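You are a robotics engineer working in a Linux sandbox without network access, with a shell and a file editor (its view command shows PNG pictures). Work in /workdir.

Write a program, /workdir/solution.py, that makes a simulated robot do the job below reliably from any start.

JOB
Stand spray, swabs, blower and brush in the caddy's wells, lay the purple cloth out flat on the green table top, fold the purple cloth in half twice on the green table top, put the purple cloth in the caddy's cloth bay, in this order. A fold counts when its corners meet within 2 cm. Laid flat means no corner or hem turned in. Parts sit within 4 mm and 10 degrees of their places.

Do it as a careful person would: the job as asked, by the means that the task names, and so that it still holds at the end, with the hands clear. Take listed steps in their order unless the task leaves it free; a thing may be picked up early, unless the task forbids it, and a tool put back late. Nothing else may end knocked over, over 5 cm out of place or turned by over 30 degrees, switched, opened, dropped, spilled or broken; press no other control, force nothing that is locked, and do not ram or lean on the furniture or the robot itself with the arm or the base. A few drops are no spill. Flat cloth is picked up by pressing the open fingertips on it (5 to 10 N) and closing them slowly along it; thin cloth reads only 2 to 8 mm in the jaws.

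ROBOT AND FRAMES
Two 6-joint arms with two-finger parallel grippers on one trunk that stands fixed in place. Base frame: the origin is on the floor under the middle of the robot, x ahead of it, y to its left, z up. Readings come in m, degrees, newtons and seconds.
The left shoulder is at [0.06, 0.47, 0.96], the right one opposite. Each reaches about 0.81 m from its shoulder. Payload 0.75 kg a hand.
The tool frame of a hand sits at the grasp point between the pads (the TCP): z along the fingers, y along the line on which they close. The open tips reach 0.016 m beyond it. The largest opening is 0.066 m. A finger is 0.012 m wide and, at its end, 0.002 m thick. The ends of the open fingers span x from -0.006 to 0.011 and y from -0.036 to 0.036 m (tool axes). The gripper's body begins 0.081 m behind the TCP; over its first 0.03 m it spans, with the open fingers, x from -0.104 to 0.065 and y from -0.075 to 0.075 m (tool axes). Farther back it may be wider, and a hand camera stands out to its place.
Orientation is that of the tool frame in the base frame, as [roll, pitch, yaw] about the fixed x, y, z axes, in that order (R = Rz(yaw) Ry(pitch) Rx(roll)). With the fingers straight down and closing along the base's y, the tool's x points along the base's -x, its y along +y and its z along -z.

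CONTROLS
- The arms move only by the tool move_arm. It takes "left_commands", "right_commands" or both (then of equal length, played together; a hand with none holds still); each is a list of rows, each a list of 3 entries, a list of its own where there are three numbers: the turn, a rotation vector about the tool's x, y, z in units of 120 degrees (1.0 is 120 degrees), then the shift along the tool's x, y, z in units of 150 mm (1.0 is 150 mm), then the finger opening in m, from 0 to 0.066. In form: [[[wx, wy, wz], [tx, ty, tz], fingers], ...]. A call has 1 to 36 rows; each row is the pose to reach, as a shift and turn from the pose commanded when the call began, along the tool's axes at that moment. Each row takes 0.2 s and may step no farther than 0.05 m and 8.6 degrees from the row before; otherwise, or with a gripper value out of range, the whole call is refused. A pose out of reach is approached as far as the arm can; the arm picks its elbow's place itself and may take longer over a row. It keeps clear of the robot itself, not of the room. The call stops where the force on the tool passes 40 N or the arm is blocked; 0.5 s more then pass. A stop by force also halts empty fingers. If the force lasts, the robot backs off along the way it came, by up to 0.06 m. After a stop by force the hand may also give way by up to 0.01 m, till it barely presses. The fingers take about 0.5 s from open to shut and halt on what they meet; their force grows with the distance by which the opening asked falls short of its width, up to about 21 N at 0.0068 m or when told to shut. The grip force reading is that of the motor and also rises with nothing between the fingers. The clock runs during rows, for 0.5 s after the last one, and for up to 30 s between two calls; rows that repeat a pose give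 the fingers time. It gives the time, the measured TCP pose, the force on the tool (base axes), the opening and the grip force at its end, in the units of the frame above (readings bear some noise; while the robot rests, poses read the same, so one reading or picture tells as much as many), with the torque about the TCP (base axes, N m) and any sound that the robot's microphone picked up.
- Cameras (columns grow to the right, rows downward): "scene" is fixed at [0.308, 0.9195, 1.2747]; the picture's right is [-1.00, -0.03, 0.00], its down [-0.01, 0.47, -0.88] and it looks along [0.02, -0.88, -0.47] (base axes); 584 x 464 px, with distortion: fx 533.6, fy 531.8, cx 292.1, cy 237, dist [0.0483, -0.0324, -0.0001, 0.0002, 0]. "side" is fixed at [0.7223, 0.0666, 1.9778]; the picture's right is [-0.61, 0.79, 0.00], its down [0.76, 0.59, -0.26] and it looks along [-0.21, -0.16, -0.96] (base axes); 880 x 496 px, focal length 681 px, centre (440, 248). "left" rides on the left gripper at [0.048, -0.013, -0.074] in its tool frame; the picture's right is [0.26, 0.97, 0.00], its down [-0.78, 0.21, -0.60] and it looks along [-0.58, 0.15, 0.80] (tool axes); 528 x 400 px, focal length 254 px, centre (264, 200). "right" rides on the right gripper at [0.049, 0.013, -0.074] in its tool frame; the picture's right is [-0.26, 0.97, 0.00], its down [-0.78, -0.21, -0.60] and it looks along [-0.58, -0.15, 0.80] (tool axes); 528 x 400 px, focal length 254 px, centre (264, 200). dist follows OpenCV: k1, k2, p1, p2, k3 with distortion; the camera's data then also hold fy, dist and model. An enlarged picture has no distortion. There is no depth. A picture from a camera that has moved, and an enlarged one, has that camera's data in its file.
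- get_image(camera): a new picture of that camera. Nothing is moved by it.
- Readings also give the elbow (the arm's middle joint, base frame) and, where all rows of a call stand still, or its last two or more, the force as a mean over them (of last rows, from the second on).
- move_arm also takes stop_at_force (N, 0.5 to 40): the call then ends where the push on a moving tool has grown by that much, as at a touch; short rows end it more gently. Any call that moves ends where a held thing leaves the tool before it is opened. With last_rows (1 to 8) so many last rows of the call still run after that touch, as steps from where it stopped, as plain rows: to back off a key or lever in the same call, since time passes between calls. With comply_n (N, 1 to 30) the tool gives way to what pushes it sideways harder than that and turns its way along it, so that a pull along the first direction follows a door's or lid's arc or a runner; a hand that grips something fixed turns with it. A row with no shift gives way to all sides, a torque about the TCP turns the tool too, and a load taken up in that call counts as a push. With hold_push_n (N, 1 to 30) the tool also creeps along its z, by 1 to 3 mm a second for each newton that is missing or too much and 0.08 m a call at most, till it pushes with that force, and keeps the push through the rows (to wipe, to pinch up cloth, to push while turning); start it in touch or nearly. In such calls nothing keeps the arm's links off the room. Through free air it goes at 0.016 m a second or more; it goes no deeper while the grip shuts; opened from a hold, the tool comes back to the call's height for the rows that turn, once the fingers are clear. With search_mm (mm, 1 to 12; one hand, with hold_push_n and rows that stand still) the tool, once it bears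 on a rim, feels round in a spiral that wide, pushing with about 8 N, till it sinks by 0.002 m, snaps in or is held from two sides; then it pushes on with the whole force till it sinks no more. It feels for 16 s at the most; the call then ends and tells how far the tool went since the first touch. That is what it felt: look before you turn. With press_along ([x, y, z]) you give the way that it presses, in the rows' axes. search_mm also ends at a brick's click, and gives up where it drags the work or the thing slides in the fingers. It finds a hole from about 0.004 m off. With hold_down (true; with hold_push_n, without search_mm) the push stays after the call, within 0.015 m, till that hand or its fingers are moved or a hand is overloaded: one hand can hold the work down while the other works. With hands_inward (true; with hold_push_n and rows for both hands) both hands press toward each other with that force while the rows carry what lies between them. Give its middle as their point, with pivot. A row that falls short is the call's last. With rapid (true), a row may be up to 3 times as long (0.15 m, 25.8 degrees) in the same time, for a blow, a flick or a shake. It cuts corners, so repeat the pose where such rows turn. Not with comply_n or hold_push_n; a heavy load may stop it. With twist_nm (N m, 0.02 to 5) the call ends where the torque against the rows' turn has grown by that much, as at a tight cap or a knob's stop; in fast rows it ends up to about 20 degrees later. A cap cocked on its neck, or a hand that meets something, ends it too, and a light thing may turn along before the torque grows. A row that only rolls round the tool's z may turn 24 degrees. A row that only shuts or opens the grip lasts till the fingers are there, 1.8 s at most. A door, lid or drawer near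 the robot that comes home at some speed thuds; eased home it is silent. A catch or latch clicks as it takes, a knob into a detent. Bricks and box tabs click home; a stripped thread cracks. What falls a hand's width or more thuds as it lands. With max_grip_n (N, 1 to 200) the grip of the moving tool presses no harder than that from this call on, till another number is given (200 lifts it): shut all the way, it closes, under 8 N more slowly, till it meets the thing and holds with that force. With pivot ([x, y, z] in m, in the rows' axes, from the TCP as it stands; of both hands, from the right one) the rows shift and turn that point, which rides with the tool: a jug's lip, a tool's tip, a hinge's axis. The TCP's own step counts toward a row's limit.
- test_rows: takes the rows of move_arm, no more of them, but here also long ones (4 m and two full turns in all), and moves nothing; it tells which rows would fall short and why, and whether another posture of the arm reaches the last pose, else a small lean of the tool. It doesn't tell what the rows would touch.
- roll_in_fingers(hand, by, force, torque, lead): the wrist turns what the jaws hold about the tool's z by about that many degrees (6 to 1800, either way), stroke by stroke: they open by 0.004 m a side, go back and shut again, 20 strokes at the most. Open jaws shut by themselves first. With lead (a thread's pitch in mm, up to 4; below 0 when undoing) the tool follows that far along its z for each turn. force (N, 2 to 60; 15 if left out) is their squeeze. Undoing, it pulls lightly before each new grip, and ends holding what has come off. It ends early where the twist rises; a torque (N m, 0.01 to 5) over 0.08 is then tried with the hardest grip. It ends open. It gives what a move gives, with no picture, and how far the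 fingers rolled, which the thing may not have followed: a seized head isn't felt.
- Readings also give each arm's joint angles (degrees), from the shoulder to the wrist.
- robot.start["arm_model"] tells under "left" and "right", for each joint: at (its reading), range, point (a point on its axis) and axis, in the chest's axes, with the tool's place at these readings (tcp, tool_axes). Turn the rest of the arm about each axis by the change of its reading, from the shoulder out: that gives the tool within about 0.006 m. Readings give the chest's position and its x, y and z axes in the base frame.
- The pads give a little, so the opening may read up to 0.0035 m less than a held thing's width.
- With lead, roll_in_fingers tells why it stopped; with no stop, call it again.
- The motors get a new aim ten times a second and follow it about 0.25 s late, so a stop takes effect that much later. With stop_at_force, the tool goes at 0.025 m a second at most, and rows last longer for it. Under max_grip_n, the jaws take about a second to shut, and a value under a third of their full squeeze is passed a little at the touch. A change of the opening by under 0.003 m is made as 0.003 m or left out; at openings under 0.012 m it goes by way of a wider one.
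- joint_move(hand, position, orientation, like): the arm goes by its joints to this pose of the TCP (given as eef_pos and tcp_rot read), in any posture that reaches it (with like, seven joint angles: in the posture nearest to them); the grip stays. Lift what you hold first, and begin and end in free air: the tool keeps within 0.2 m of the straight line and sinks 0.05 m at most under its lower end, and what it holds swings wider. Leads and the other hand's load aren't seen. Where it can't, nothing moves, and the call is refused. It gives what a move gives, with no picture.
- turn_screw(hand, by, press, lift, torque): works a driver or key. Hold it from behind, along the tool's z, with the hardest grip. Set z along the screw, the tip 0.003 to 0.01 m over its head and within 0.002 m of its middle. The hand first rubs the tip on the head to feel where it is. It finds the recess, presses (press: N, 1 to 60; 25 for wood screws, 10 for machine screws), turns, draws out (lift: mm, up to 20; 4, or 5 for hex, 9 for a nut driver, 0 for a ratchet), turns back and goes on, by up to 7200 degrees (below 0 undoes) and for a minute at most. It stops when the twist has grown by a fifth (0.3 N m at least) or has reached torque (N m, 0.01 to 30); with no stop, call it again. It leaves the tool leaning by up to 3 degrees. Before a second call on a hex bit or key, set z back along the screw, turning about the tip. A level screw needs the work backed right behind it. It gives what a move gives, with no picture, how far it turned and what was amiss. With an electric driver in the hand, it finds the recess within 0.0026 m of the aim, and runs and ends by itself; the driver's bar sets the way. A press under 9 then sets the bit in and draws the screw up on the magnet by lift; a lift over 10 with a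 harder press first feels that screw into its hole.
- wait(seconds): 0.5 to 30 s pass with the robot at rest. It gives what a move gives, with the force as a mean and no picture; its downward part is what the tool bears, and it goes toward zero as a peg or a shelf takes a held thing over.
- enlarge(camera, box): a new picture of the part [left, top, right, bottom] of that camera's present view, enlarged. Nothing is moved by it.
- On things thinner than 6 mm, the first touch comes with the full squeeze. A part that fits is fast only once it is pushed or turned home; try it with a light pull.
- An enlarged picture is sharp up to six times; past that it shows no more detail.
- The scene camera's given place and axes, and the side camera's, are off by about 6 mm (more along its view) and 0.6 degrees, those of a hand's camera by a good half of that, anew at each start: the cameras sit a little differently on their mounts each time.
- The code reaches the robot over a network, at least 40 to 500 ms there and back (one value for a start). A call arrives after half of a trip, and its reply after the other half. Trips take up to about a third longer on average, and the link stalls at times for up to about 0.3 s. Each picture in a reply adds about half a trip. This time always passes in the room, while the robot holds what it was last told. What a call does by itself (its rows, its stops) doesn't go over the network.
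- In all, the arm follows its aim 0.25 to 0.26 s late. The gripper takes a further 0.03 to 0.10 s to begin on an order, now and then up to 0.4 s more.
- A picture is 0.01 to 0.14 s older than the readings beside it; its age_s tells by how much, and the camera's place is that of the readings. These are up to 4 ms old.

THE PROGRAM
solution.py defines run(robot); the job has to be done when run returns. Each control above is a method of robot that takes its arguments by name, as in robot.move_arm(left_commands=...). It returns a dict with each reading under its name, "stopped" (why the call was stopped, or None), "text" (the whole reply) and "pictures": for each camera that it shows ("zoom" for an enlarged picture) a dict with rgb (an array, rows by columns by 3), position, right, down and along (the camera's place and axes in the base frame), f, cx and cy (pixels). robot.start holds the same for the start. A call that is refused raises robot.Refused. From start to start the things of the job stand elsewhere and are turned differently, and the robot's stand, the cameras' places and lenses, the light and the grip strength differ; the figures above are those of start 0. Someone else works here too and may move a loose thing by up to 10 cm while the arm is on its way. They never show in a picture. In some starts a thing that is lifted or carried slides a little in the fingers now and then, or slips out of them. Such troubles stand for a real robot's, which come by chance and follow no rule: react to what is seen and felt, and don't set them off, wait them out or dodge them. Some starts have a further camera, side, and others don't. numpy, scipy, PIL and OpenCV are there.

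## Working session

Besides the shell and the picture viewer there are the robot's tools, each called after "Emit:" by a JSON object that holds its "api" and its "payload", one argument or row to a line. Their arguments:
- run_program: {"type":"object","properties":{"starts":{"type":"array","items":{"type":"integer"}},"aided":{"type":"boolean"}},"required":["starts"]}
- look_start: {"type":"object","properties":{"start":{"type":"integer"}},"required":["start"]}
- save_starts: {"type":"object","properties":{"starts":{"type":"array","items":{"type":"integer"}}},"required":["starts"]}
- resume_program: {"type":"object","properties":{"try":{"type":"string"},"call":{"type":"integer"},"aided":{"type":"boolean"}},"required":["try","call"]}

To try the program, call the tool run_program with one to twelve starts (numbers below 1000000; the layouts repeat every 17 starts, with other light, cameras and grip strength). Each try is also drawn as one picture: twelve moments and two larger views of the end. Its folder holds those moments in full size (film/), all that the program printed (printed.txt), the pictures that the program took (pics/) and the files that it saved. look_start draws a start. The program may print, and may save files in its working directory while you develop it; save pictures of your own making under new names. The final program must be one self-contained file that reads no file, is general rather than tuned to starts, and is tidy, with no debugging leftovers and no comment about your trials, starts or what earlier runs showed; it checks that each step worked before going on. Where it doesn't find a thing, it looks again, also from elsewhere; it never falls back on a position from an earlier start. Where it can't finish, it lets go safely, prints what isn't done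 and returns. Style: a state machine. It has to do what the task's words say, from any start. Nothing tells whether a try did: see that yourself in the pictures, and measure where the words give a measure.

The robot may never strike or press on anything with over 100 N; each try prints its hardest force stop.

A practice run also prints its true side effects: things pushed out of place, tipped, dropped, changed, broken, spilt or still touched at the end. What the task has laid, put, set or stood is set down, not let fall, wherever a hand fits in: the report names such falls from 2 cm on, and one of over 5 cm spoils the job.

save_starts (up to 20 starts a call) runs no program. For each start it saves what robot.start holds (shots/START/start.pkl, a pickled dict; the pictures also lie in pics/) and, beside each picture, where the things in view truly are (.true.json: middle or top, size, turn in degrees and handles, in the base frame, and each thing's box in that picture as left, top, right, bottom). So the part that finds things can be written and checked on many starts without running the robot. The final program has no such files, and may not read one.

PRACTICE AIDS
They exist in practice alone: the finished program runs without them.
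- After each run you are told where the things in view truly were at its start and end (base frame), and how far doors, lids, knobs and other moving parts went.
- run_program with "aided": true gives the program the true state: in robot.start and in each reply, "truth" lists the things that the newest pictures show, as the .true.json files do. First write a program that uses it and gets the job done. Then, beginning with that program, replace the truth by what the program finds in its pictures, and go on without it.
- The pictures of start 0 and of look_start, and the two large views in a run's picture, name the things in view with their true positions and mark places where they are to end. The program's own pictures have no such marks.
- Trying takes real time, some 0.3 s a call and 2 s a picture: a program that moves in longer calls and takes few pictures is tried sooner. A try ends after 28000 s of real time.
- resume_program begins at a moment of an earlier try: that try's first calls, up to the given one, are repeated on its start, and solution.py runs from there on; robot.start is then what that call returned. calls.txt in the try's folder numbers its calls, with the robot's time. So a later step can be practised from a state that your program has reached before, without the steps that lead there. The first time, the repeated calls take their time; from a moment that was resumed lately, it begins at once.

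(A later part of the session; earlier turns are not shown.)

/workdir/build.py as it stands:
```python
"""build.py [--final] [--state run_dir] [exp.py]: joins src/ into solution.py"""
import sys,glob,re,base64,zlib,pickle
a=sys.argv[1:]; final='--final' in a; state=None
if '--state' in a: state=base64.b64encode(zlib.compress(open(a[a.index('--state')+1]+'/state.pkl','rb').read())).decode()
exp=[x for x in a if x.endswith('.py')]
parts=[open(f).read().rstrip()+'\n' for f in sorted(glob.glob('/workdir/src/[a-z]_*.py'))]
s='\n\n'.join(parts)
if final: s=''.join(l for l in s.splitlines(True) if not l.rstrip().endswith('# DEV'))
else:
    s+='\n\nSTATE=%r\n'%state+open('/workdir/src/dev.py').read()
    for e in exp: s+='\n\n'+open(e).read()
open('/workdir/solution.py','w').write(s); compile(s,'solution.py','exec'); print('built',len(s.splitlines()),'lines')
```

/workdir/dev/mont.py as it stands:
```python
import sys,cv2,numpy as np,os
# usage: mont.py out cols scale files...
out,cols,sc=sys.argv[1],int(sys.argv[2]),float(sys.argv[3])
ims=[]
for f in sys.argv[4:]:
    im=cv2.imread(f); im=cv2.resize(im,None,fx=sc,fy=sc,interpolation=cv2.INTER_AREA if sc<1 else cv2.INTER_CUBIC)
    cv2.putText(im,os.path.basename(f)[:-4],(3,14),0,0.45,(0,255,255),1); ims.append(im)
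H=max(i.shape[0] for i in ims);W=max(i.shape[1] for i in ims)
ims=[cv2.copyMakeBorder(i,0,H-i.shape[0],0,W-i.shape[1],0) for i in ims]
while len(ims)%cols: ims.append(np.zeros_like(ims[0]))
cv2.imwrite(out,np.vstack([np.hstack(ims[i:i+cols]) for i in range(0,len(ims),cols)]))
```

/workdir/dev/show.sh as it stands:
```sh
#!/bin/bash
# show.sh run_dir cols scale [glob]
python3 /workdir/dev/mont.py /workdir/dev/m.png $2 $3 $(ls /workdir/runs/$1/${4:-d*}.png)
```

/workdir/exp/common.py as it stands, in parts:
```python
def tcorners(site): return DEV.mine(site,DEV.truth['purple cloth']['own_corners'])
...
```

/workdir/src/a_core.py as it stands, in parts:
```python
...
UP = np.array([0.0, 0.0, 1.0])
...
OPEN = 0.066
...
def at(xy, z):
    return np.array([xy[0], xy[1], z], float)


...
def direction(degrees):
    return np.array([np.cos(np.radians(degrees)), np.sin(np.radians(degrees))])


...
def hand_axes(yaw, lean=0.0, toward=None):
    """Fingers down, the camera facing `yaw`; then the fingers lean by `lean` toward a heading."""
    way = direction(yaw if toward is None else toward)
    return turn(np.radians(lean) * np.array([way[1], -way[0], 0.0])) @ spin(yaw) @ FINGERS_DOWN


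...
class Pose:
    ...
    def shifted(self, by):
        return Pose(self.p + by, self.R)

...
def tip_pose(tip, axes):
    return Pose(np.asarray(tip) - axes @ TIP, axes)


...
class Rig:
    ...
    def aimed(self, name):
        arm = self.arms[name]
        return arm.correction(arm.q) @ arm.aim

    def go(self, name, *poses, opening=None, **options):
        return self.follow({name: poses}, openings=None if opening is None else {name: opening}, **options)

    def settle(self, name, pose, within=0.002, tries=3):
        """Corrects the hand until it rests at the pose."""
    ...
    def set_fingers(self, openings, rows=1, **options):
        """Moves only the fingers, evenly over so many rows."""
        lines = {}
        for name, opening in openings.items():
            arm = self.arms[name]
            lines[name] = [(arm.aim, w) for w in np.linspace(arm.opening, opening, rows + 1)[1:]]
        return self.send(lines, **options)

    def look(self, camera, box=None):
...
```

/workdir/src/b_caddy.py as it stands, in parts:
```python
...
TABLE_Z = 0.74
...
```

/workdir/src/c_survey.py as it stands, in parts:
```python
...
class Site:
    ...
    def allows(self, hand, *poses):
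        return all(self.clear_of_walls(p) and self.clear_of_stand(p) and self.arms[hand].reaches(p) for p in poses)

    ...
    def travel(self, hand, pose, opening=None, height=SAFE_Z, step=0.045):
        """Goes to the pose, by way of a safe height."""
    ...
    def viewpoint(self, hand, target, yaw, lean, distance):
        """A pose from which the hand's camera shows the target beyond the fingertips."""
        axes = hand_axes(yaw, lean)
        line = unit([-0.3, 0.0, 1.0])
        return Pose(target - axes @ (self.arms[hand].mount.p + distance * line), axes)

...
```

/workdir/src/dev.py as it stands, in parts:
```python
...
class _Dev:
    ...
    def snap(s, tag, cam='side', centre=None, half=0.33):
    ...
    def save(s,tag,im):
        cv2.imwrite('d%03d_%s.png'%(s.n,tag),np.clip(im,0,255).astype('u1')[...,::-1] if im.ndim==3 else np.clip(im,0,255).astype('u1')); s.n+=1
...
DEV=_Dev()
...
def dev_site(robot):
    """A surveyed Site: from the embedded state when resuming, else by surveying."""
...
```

View /workdir/dev/m.png

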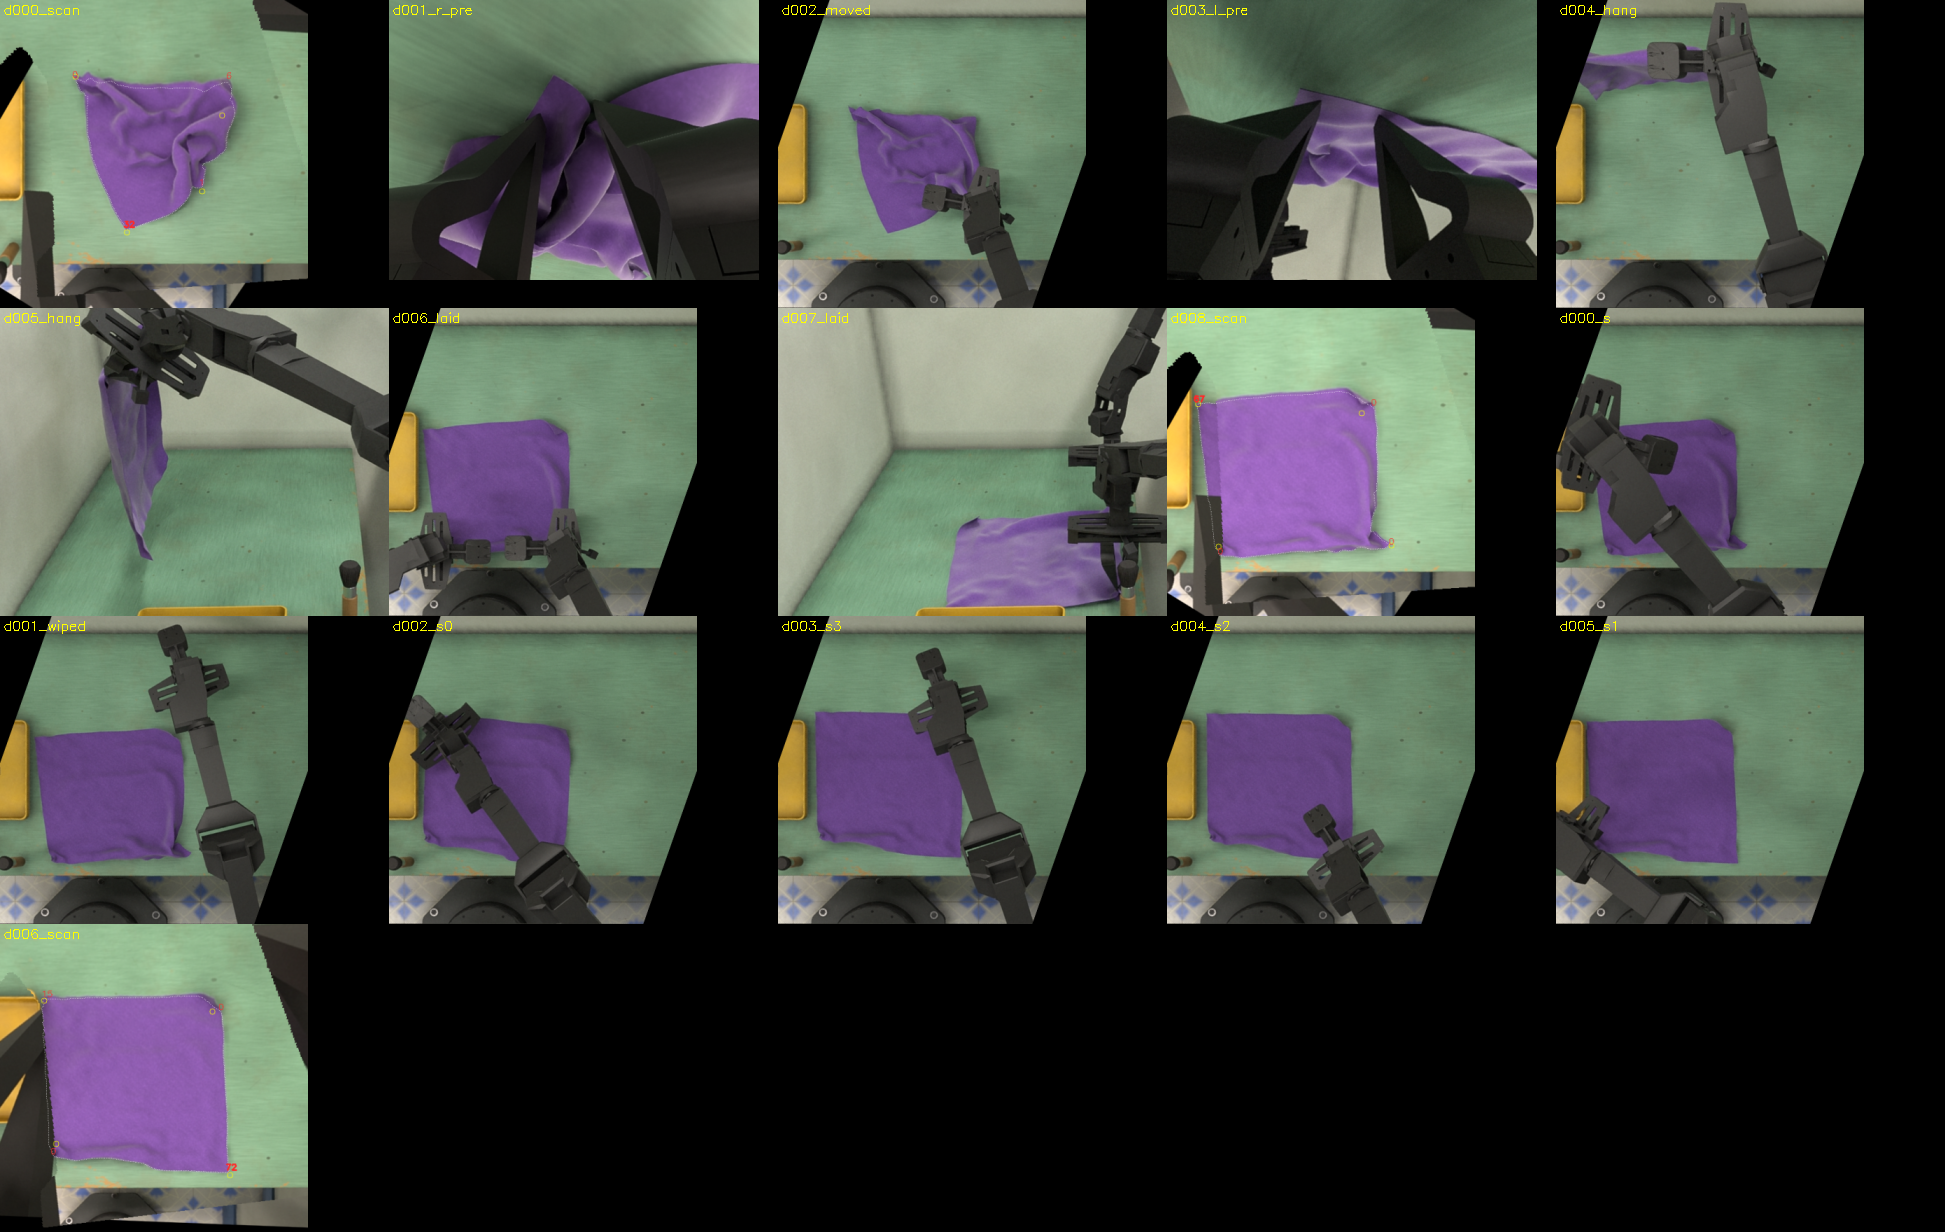

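```bash
cd /workdir; cat > exp/e14.py <<'E'
def close(site,p,yaws,tag,lean=25,d=.17,hand='right',r=.05):
    for yaw in yaws:
        pose=site.viewpoint(hand,np.array(p),yaw,lean,d)
        if not site.allows(hand,pose): print('no view',yaw); continue
        site.travel(hand,pose,opening=OPEN,height=TABLE_Z+.1)
        ring=np.array([p+at(r*direction(a),z) for a in range(0,360,45) for z in (-.01,.02)])
        DEV.save(tag,site.look(hand,ring).rgb*1.3)
E
cat > exp/r.py <<'E'
def run(robot):
    site=dev_site(robot); rig=site.rig; DEV.snap('s'); T=tcorners(site)
    close(site,T[3]-[0,0,.015],(-40,20,80,130),'c3'); close(site,T[1],(20,80),'c1')
    c=T[3,:2]+[.004,-.004]; R=hand_axes(-45)
    site.travel('right',tip_pose(at(c,TABLE_Z+.06),R),opening=OPEN,height=TABLE_Z+.1); low=tip_pose(at(c,TABLE_Z+.016),R); rig.go('right',low,step=.02); rig.settle('right',low)
    DEV.save('pre',rig.look('right').rgb); rig.set_fingers({'right':0},rows=3); print(site.arms['right'].width); DEV.save('post',rig.look('right').rgb)
    rig.go('right',low.shifted([.02,-.02,.01]),low.shifted([.05,-.05,0]),step=.015); DEV.save('pulled',rig.look('right').rgb); DEV.snap('pulled')
    rig.set_fingers({'right':.04}); rig.go('right',rig.aimed('right').shifted(UP*.08)); DEV.snap('rel'); T=tcorners(site)
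    close(site,T[3]-[0,0,.005],(-40,80),'c3')
E
python3 build.py --state runs/007_start3 exp/common.py exp/two.py exp/e14.py exp/r.py
```

```text
built 1940 lines
```

Emit:
{"api": "resume_program", "payload": {
  "try": "022_start3",
  "call": 218,
  "aided": true
}}

```text
start 3: the program ran to its end; ended at 402 s after 29 calls; force stops 0; side effects: none; picture: runs/027_start3/film.png
truly, at the start (base frame, m): blue spray bottle middle [0.345, 0.308, 0.79], turned 56.0 degrees; white swab pot middle [0.314, 0.147, 0.777], turned -174.0 degrees; red dust blower middle [0.334, 0.236, 0.794], turned -68.0 degrees; dusting brush middle [0.306, 0.041, 0.793], turned -149.0 degrees; purple cloth middle [0.588, -0.215, 0.753], its own corners [[0.579, -0.1, 0.75], [0.541, -0.179, 0.741], [0.562, -0.341, 0.741], [0.681, -0.206, 0.741]], 24% lying open; green table top top [0.536, -0.108, 0.74], turned 90.0 degrees; caddy's cloth bay top [0.5, 0.126, 0.744], turned -90.0 degrees; yellow cleaning caddy middle [0.5, 0.19, 0.753], turned -90.0 degrees
truly, at the end (base frame, m): blue spray bottle middle [0.345, 0.308, 0.79], turned 56.0 degrees; white swab pot middle [0.314, 0.147, 0.777], turned -174.0 degrees; red dust blower middle [0.334, 0.236, 0.794], turned -68.0 degrees; dusting brush middle [0.306, 0.041, 0.793], turned -149.0 degrees; purple cloth middle [0.457, -0.144, 0.742], its own corners [[0.607, 0.02, 0.741], [0.356, -0.002, 0.741], [0.302, -0.307, 0.743], [0.58, -0.268, 0.765]], 92% lying open; green table top top [0.536, -0.108, 0.74], turned 90.0 degrees; caddy's cloth bay top [0.5, 0.126, 0.744], turned -90.0 degrees; yellow cleaning caddy middle [0.5, 0.19, 0.753], turned -90.0 degrees
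  snap 0 s [[0.607, 0.02, 0.741], [0.356, -0.002, 0.741], [0.302, -0.307, 0.743], [0.589, -0.275, 0.769]] 0.92 0.769 {}
no view 130
0.0
  snap 9 pulled [[0.607, 0.02, 0.741], [0.356, -0.002, 0.741], [0.302, -0.307, 0.743], [0.58, -0.268, 0.765]] 0.92 0.765 {}
  snap 10 rel [[0.607, 0.02, 0.741], [0.356, -0.002, 0.741], [0.302, -0.307, 0.743], [0.58, -0.268, 0.765]] 0.92 0.765 {}
```

```bash
cd /workdir; dev/show.sh 027_start3 5 0.7
```

```text
(no output)
```

View /workdir/dev/m.png

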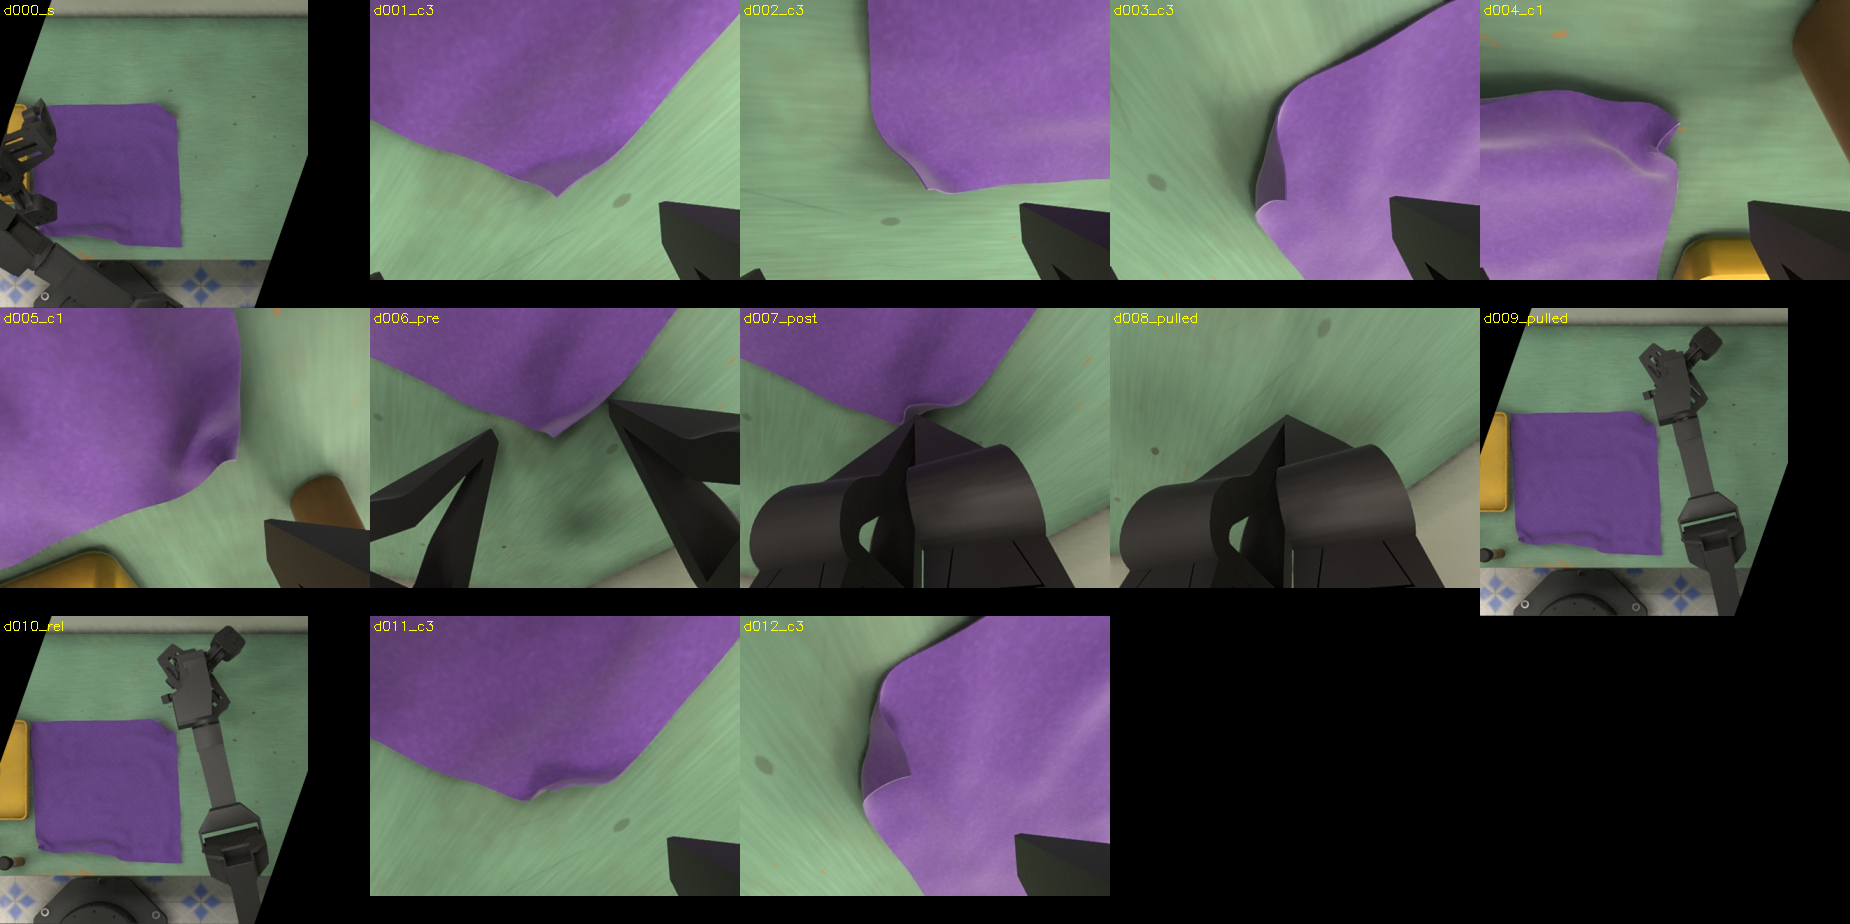

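```bash
cd /workdir && ls && wc -l src/*.py exp/*.py
```

```text
build.py
dev
exp
pics
runs
shots
solution.py
src
start0
   418 src/a_core.py
   218 src/b_caddy.py
   272 src/b_things.py
   184 src/c_survey.py
   359 src/d_stock.py
   105 src/dev.py
   114 src/e_clothsight.py
   105 src/z_job.py
    57 exp/common.py
     5 exp/e1.py
     4 exp/e10.py
    15 exp/e11.py
    13 exp/e12.py
    10 exp/e13.py
     7 exp/e14.py
    14 exp/e2.py
    11 exp/e3.py
    17 exp/e4.py
     8 exp/e5.py
    12 exp/e5lib.py
     9 exp/e6.py
    16 exp/e7.py
    16 exp/e8.py
     9 exp/e9.py
    50 exp/i1.py
    18 exp/i2.py
     5 exp/i3.py
    21 exp/i4.py
     9 exp/r.py
    69 exp/two.py
  2170 total
```

```bash
cd /workdir && cat src/a_core.py
```

```text
import collections
import copy
import functools
import itertools

import cv2
import numpy as np
from scipy import ndimage
from scipy.optimize import least_squares, minimize
from scipy.spatial.transform import Rotation

UP = np.array([0.0, 0.0, 1.0])
FINGERS_DOWN = np.diag([-1.0, 1.0, -1.0])
OPEN = 0.066
TIP = np.array([0.003, 0.0, 0.016])     # midway between the fingertips, tool frame
HANDS = ("left", "right")


class Trouble(Exception):
    """A step did not work."""


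class GiveUp(Exception):
    """The job cannot be finished."""


# ------------------------------------------------------------------ geometry

def unit(v):
    v = np.asarray(v, float)
    return v / max(np.linalg.norm(v), 1e-12)


def norm(v):
    return float(np.linalg.norm(v))


def at(xy, z):
    return np.array([xy[0], xy[1], z], float)


def heading(v):
    return float(np.degrees(np.arctan2(v[1], v[0])))


def direction(degrees):
    return np.array([np.cos(np.radians(degrees)), np.sin(np.radians(degrees))])


def wrap(degrees, period=360.0):
    return (degrees + period / 2) % period - period / 2


def turn(rotvec):
    return cv2.Rodrigues(np.asarray(rotvec, float).reshape(3))[0]


def rotvec_of(matrix):
    return Rotation.from_matrix(matrix).as_rotvec()


def swing(a, b):
    """The least turn that takes direction a to direction b."""
    return turn(unit(np.cross(a, b)) * np.arccos(np.clip(unit(a) @ unit(b), -1, 1)))


def spin(degrees):
    return turn(UP * np.radians(degrees))


def hand_axes(yaw, lean=0.0, toward=None):
    """Fingers down, the camera facing `yaw`; then the fingers lean by `lean` toward a heading."""
    way = direction(yaw if toward is None else toward)
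    return turn(np.radians(lean) * np.array([way[1], -way[0], 0.0])) @ spin(yaw) @ FINGERS_DOWN


def lean_and_yaw(axes):
    """Splits a hand's orientation into its lean (a level rotation vector) and its yaw."""
    lean = unit(np.cross(-UP, axes[:, 2])) * np.arccos(np.clip(-axes[2, 2], -1, 1))
    return lean, heading((turn(-lean) @ axes @ FINGERS_DOWN)[:, 0])


class Pose:
    def __init__(self, p, R):
        self.p, self.R = np.array(p, float), np.array(R, float)

    def __matmul__(self, other):
        return Pose(self.p + self.R @ other.p, self.R @ other.R)

    def inverse(self):
        return Pose(-self.R.T @ self.p, self.R.T)

    def point(self, local):
        return self.p + np.asarray(local) @ self.R.T

    def local(self, point):
        return (np.asarray(point) - self.p) @ self.R

    def shifted(self, by):
        return Pose(self.p + by, self.R)

    @property
    def tip(self):
        return self.point(TIP)


def tip_pose(tip, axes):
    return Pose(np.asarray(tip) - axes @ TIP, axes)


class View:
    """A picture with the pose of the camera that took it."""

    def __init__(self, picture):
        self.rgb = np.asarray(picture["rgb"])
        u, _, v = np.linalg.svd(np.array([picture[k] for k in ("right", "down", "along")], float).T)
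        self.pose = Pose(picture["position"], u @ v)
        self.f = float(picture["f"])
        self.centre = np.array([picture["cx"], picture["cy"]]) - 0.5
        self.hidden = np.zeros(self.rgb.shape[:2], bool)
        self.paints = None

    def placed(self, pose):
        other = copy.copy(self)
        other.pose = pose
        return other

    def nudged(self, x):
        return self.placed(Pose(self.pose.p + x[:3], turn(x[3:6]) @ self.pose.R))

    def project(self, points):
        d = self.pose.local(points)
        return self.centre + self.f * d[..., :2] / np.maximum(d[..., 2:], 1e-3)

    def rays(self, pixels):
        d = (np.asarray(pixels, float) - self.centre) / self.f
        return np.concatenate([d, np.ones(d.shape[:-1] + (1,))], -1) @ self.pose.R.T

    def on_plane(self, pixels, z):
        d = self.rays(pixels)
        return self.pose.p + d * (z - self.pose.p[2]) / np.minimum(d[..., 2:], -1e-3)

    def sample(self, image, points, outside=0.0):
        q = np.clip(self.project(points), -1e4, 1e4).astype(np.float32)
        return cv2.remap(np.asarray(image, np.float32), q[..., 0], q[..., 1], cv2.INTER_LINEAR,
                         borderValue=outside)


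def shares(rgb, blur=0.8):
    """The red, green and blue share of every pixel, and its brightness."""
    f = cv2.GaussianBlur(rgb.astype(np.float32), (0, 0), blur)
    total = f.sum(2) + 9
    return (f[..., 0] + 3) / total, (f[..., 1] + 3) / total, (f[..., 2] + 3) / total, f.max(2)


def is_green(rgb):
    r, g, b, _ = shares(rgb)
    return (g - r > 0.035) & (g - b > 0.015)


def is_yellow(rgb):
    r, g, b, _ = shares(rgb)
    return (r - b > 0.16) & (g > 0.6 * r) & (r > g) & (g - b > 0.1)


def is_purple(rgb):
    r, g, b, _ = shares(rgb, 0.6)
    return (b - g > 0.07) & (r - g > 0.025)


class Probes:
    """Short lines in a picture, across the points of a model's outline."""

    def __init__(self, view, points, tangents, inward, reach):
        self.q = view.project(points)
        self.t = view.project(points + 1e-4 * tangents) - self.q
        self.t /= np.maximum(np.linalg.norm(self.t, axis=1, keepdims=True), 1e-9)
        n = np.c_[-self.t[:, 1], self.t[:, 0]]
        self.normals = n * np.sign(((view.project(points + 1e-4 * inward) - self.q) * n).sum(1))[:, None]
        self.s = np.arange(-reach - 2, reach + 2.01, 0.5)
        self.free = self.read(np.float32(view.hidden), 0, 1).max(1) == 0

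    def read(self, image, aside=0, outside=0, way=cv2.INTER_LINEAR):
        where = (self.q + aside * self.t)[:, None] + self.s[:, None] * self.normals[:, None]
        where = np.clip(where, -1e4, 1e4).astype(np.float32)
        return cv2.remap(image, where[..., 0], where[..., 1], way, borderValue=outside)

    def slope(self, image):
        """How the image rises inward along each line, per pixel."""
        profile = sum(self.read(image, aside) for aside in (-1, 0, 1)) / 3
        return 2 * ndimage.gaussian_filter1d(profile, 1.4, axis=1, order=1)

    def edges(self, strength, least, weight=1.0):
        """Which lines have a peak of strength, and the pixels of these peaks."""
        k, i = np.arange(len(self.q)), np.clip(3 + (strength * weight)[:, 3:-3].argmax(1), 4, len(self.s) - 5)
        a, b, c = strength[k, i - 1], strength[k, i], strength[k, i + 1]
        offset = self.s[i] + 0.5 * np.clip(0.5 * (a - c) / np.minimum(a - 2 * b + c, -1e-6), -1, 1)
        return self.free & (b > least) & (b >= a) & (b >= c), self.q + offset[:, None] * self.normals


# ------------------------------------------------------------------ the arms

class Arm:
    """Kinematics of one arm, with the errors of its joints and of its camera's mount."""

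    LENGTH, HAND = 0.601, 0.2
    # one sigma of: six joint offsets, the give of four joints under weight, camera shift and turn
    SPREAD = np.r_[[0.025] * 6, 0.003, 0.005, 0.012, 0.012, [0.004] * 3, [0.006] * 3]

    def __init__(self, name, start):
        model = start["arm_model"][name]
        self.name = name
        self.moving = [i for i, (low, high) in enumerate(model["range"]) if high > low]
        chest = Pose(start["chest position"], np.eye(3))
        self.axes = np.array([unit(model["axis"][i]) for i in self.moving])
        self.points = chest.point([model["point"][i] for i in self.moving])
        self.rest = np.radians(model["at"])[self.moving]
        self.limits = np.radians(model["range"])[self.moving]
        u, _, v = np.linalg.svd(np.array(model["tool_axes"]).T)
        self.tool = Pose(chest.point(model["tcp"]), u @ v)
        self.shoulder = self.points[1]
        self.errors = np.zeros(len(self.SPREAD))
        self.note(start)
        self.aim = self.read
        self.opening = OPEN
        self.mount = self.read.inverse() @ View(start["pictures"][name]).pose

    def note(self, reply):
        self.q = np.radians(reply[self.name + "_joint angles"])[self.moving]
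        self.read = Pose(reply[self.name + "_eef_pos"],
                         Rotation.from_euler("xyz", reply[self.name + "_tcp_rot"], degrees=True).as_matrix())
        self.width = reply[self.name + "_gripper_width"]
        self.squeeze = reply[self.name + "_finger_force"]
        self.force = np.array(reply[self.name + "_ft_force"])

    def chain(self, q):
        """The joints' axes and points and the tool's pose at these angles."""
        R, t, axes, points = np.eye(3), np.zeros(3), [], []
        for axis, point, angle in zip(self.axes, self.points, q - self.rest):
            axes.append(R @ axis)
            points.append(R @ point + t)
            step = turn(axis * angle)
            t, R = t + R @ (point - step @ point), R @ step
        return np.array(axes), np.array(points), Pose(t, R) @ self.tool

    def weight_torques(self, q):
        axes, points, tool = self.chain(q)
        masses = [(0.8, (points[1] + points[2]) / 2, 1), (0.7, (points[2] + points[4]) / 2, 2),
                  (0.8, tool.point([0, 0, -0.12]), 4)]
        return np.array([sum(-9.81 * m * ((c[1] - p[1]) * a[0] - (c[0] - p[0]) * a[1])
                             for m, c, last in masses if j <= last)
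                         for j, (a, p) in enumerate(zip(axes, points)) if 1 <= j <= 4])

    def joint_errors(self, q, errors):
        return errors[:6] + np.r_[0, errors[6:10] * self.weight_torques(q), 0]

    def correction(self, q, errors=None):
        """The motion that takes the tool from where it is read to where it is."""
        errors = self.errors if errors is None else errors
        return self.chain(q + self.joint_errors(q, errors))[2] @ self.chain(q)[2].inverse()

    def camera(self, q, read_camera, errors=None):
        errors = self.errors if errors is None else errors
        return self.correction(q, errors) @ read_camera @ Pose(errors[10:13], turn(errors[13:16]))

    @property
    def pose(self):
        return self.correction(self.q) @ self.read

    def bearing(self, point):
        return heading(np.asarray(point)[:2] - self.shoulder[:2])

    def solve(self, pose, seed=None):
        """The joint readings at which the tool truly has this pose, or None."""
        if seed is None:
            q = self.rest.copy()
            q[0] += np.radians(wrap(self.bearing(pose.p) - self.bearing(self.tool.p))) * self.axes[0, 2]
            yaw = wrap(lean_and_yaw(pose.R)[1] - self.bearing(pose.p))
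            q[5] = np.radians(yaw) * np.sign(self.axes[5, 2])
        else:
            q = seed + self.joint_errors(seed, self.errors)
        for _ in range(40):
            axes, points, tool = self.chain(q)
            miss = np.r_[pose.p - tool.p, 0.2 * rotvec_of(pose.R @ tool.R.T)]
            if norm(miss) < 2e-5:
                return q - self.joint_errors(q, self.errors)
            jacobian = np.c_[np.cross(axes, tool.p - points), 0.2 * axes].T
            step = np.linalg.solve(jacobian.T @ jacobian + 2e-5 * np.eye(6), jacobian.T @ miss)
            q = q + step * min(1.0, 0.4 / norm(step))
        return None

    def reaches(self, pose, margin=3.0):
        if norm(pose.point([0, 0, -self.HAND]) - self.shoulder) > self.LENGTH:
            return False
        q = self.solve(pose)
        slack = np.radians(margin)
        return q is not None and bool(np.all((q > self.limits[:, 0] + slack) & (q < self.limits[:, 1] - slack)))

    def between(self, a, b, share):
        """The pose part of the way from a to b; the wrist never turns through its stops."""
        (lean_a, yaw_a), (lean_b, yaw_b) = lean_and_yaw(a.R), lean_and_yaw(b.R)
        yaw_a = self.bearing(a.p) + wrap(yaw_a - self.bearing(a.p))
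        yaw_b = self.bearing(b.p) + wrap(yaw_b - self.bearing(b.p))
        R = turn(lean_a + share * (lean_b - lean_a)) @ spin(yaw_a + share * (yaw_b - yaw_a)) @ FINGERS_DOWN
        return self.drawn_in(tip_pose(a.tip + share * (b.tip - a.tip), R))

    def drawn_in(self, pose):
        """The pose, or the nearest one at the same height that the arm is long enough for."""
        wrist = pose.point([0, 0, -self.HAND]) - self.shoulder
        spare = np.sqrt(max(self.LENGTH ** 2 - wrist[2] ** 2, 0.01)) - norm(wrist[:2])
        return pose.shifted(at(min(spare, 0) * unit(wrist[:2]), 0))

    def steps_needed(self, a, b, step):
        marks = [self.between(a, b, s).R for s in np.linspace(0, 1, 5)]
        angle = 4 * max(np.degrees(norm(rotvec_of(m.T @ n))) for m, n in zip(marks, marks[1:]))
        return int(np.ceil(max(norm(b.p - a.p) / step, angle / 7.5, 1e-6)))


class Rig:
    """Moves the hands and takes pictures, in true coordinates."""

    def __init__(self, robot):
        self.robot, self.start = robot, robot.start
        self.arms = {name: Arm(name, robot.start) for name in HANDS}
        self.reply = robot.start

    def note(self, reply):
        self.reply = reply
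        for arm in self.arms.values():
            arm.note(reply)
        return reply

    def send(self, rows, **options):
        """One call. rows: for each hand a list of (pose as read, finger opening)."""
        commands = {}
        for name, line in rows.items():
            aim = self.arms[name].aim
            commands[name + "_commands"] = [
                [(np.degrees(rotvec_of(aim.R.T @ pose.R)) / 120).tolist(), (aim.local(pose.p) / 0.15).tolist(),
                 float(np.clip(opening, 0, OPEN))] for pose, opening in line]
        try:
            reply = self.note(self.robot.move_arm(**commands, **options))
        except self.robot.Refused as refusal:
            raise Trouble(f"a move was refused ({refusal})")
        for name, line in rows.items():
            arm = self.arms[name]
            arm.aim, arm.opening = line[-1]
            if reply["stopped"]:
                arm.aim = arm.read
        return reply

    def follow(self, paths, step=0.04, openings=None, rest=0, **options):
        """Takes the hands through their waypoints together. Returns why it stopped, if it did."""
        here = {name: self.aimed(name) for name in paths}
        seeds = {name: self.arms[name].q for name in paths}
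        marks = [{name: self.arms[name].aim for name in paths}]
        for leg in zip(*paths.values()):
            goals = dict(zip(paths, leg))
            count = max(self.arms[n].steps_needed(here[n], goals[n], step) for n in paths)
            for i in range(1, count + 1):
                for name in paths:
                    arm = self.arms[name]
                    seeds[name] = arm.solve(arm.between(here[name], goals[name], i / count), seeds[name])
                    if seeds[name] is None:
                        raise Trouble(f"the {name} hand's way leads out of its reach")
                marks += self.short_steps(marks[-1], {name: self.arms[name].chain(seeds[name])[2] for name in paths})
            here = goals
        marks = marks[1:] + marks[-1:] * rest
        for first in range(0, len(marks), 36):
            reply = self.send({name: [(mark[name], (openings or {}).get(name, self.arms[name].opening))
                                      for mark in marks[first:first + 36]] for name in paths}, **options)
            if reply["stopped"]:
                return reply["stopped"]
        return None

    @staticmethod
    def short_steps(a, b):
        """Rows from the poses a to the poses b, none longer than a row may be."""
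        turns = {name: rotvec_of(b[name].R @ a[name].R.T) for name in a}
        count = int(max(max(norm(b[name].p - a[name].p) / 0.049, norm(turns[name]) / 0.148) for name in a)) + 1
        return [{name: Pose(a[name].p + share * (b[name].p - a[name].p), turn(share * turns[name]) @ a[name].R)
                 for name in a} for share in np.arange(1, count + 1) / count]

    def aimed(self, name):
        arm = self.arms[name]
        return arm.correction(arm.q) @ arm.aim

    def go(self, name, *poses, opening=None, **options):
        return self.follow({name: poses}, openings=None if opening is None else {name: opening}, **options)

    def settle(self, name, pose, within=0.002, tries=3):
        """Corrects the hand until it rests at the pose."""
        arm = self.arms[name]
        for _ in range(tries):
            if norm(arm.pose.tip - pose.tip) < within and norm(rotvec_of(arm.pose.R.T @ pose.R)) < 0.012:
                break
            arm.aim = arm.read
            self.go(name, pose)

    def set_fingers(self, openings, rows=1, **options):
        """Moves only the fingers, evenly over so many rows."""
        lines = {}
        for name, opening in openings.items():
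            arm = self.arms[name]
            lines[name] = [(arm.aim, w) for w in np.linspace(arm.opening, opening, rows + 1)[1:]]
        return self.send(lines, **options)

    def look(self, camera, box=None):
        if box is None:
            view = View(self.robot.get_image(camera=camera)["pictures"][camera])
        else:
            view = View(self.robot.enlarge(camera=camera, box=[int(v) for v in box])["pictures"]["zoom"])
        if camera in self.arms:
            arm = self.arms[camera]
            view.arm, view.q, view.read, view.width = arm, arm.q, view.pose, arm.width
            view.pose = arm.camera(arm.q, view.read)
            view.hand = view.pose @ (arm.mount @ Pose(arm.errors[10:13], turn(arm.errors[13:16]))).inverse()
        return view
```

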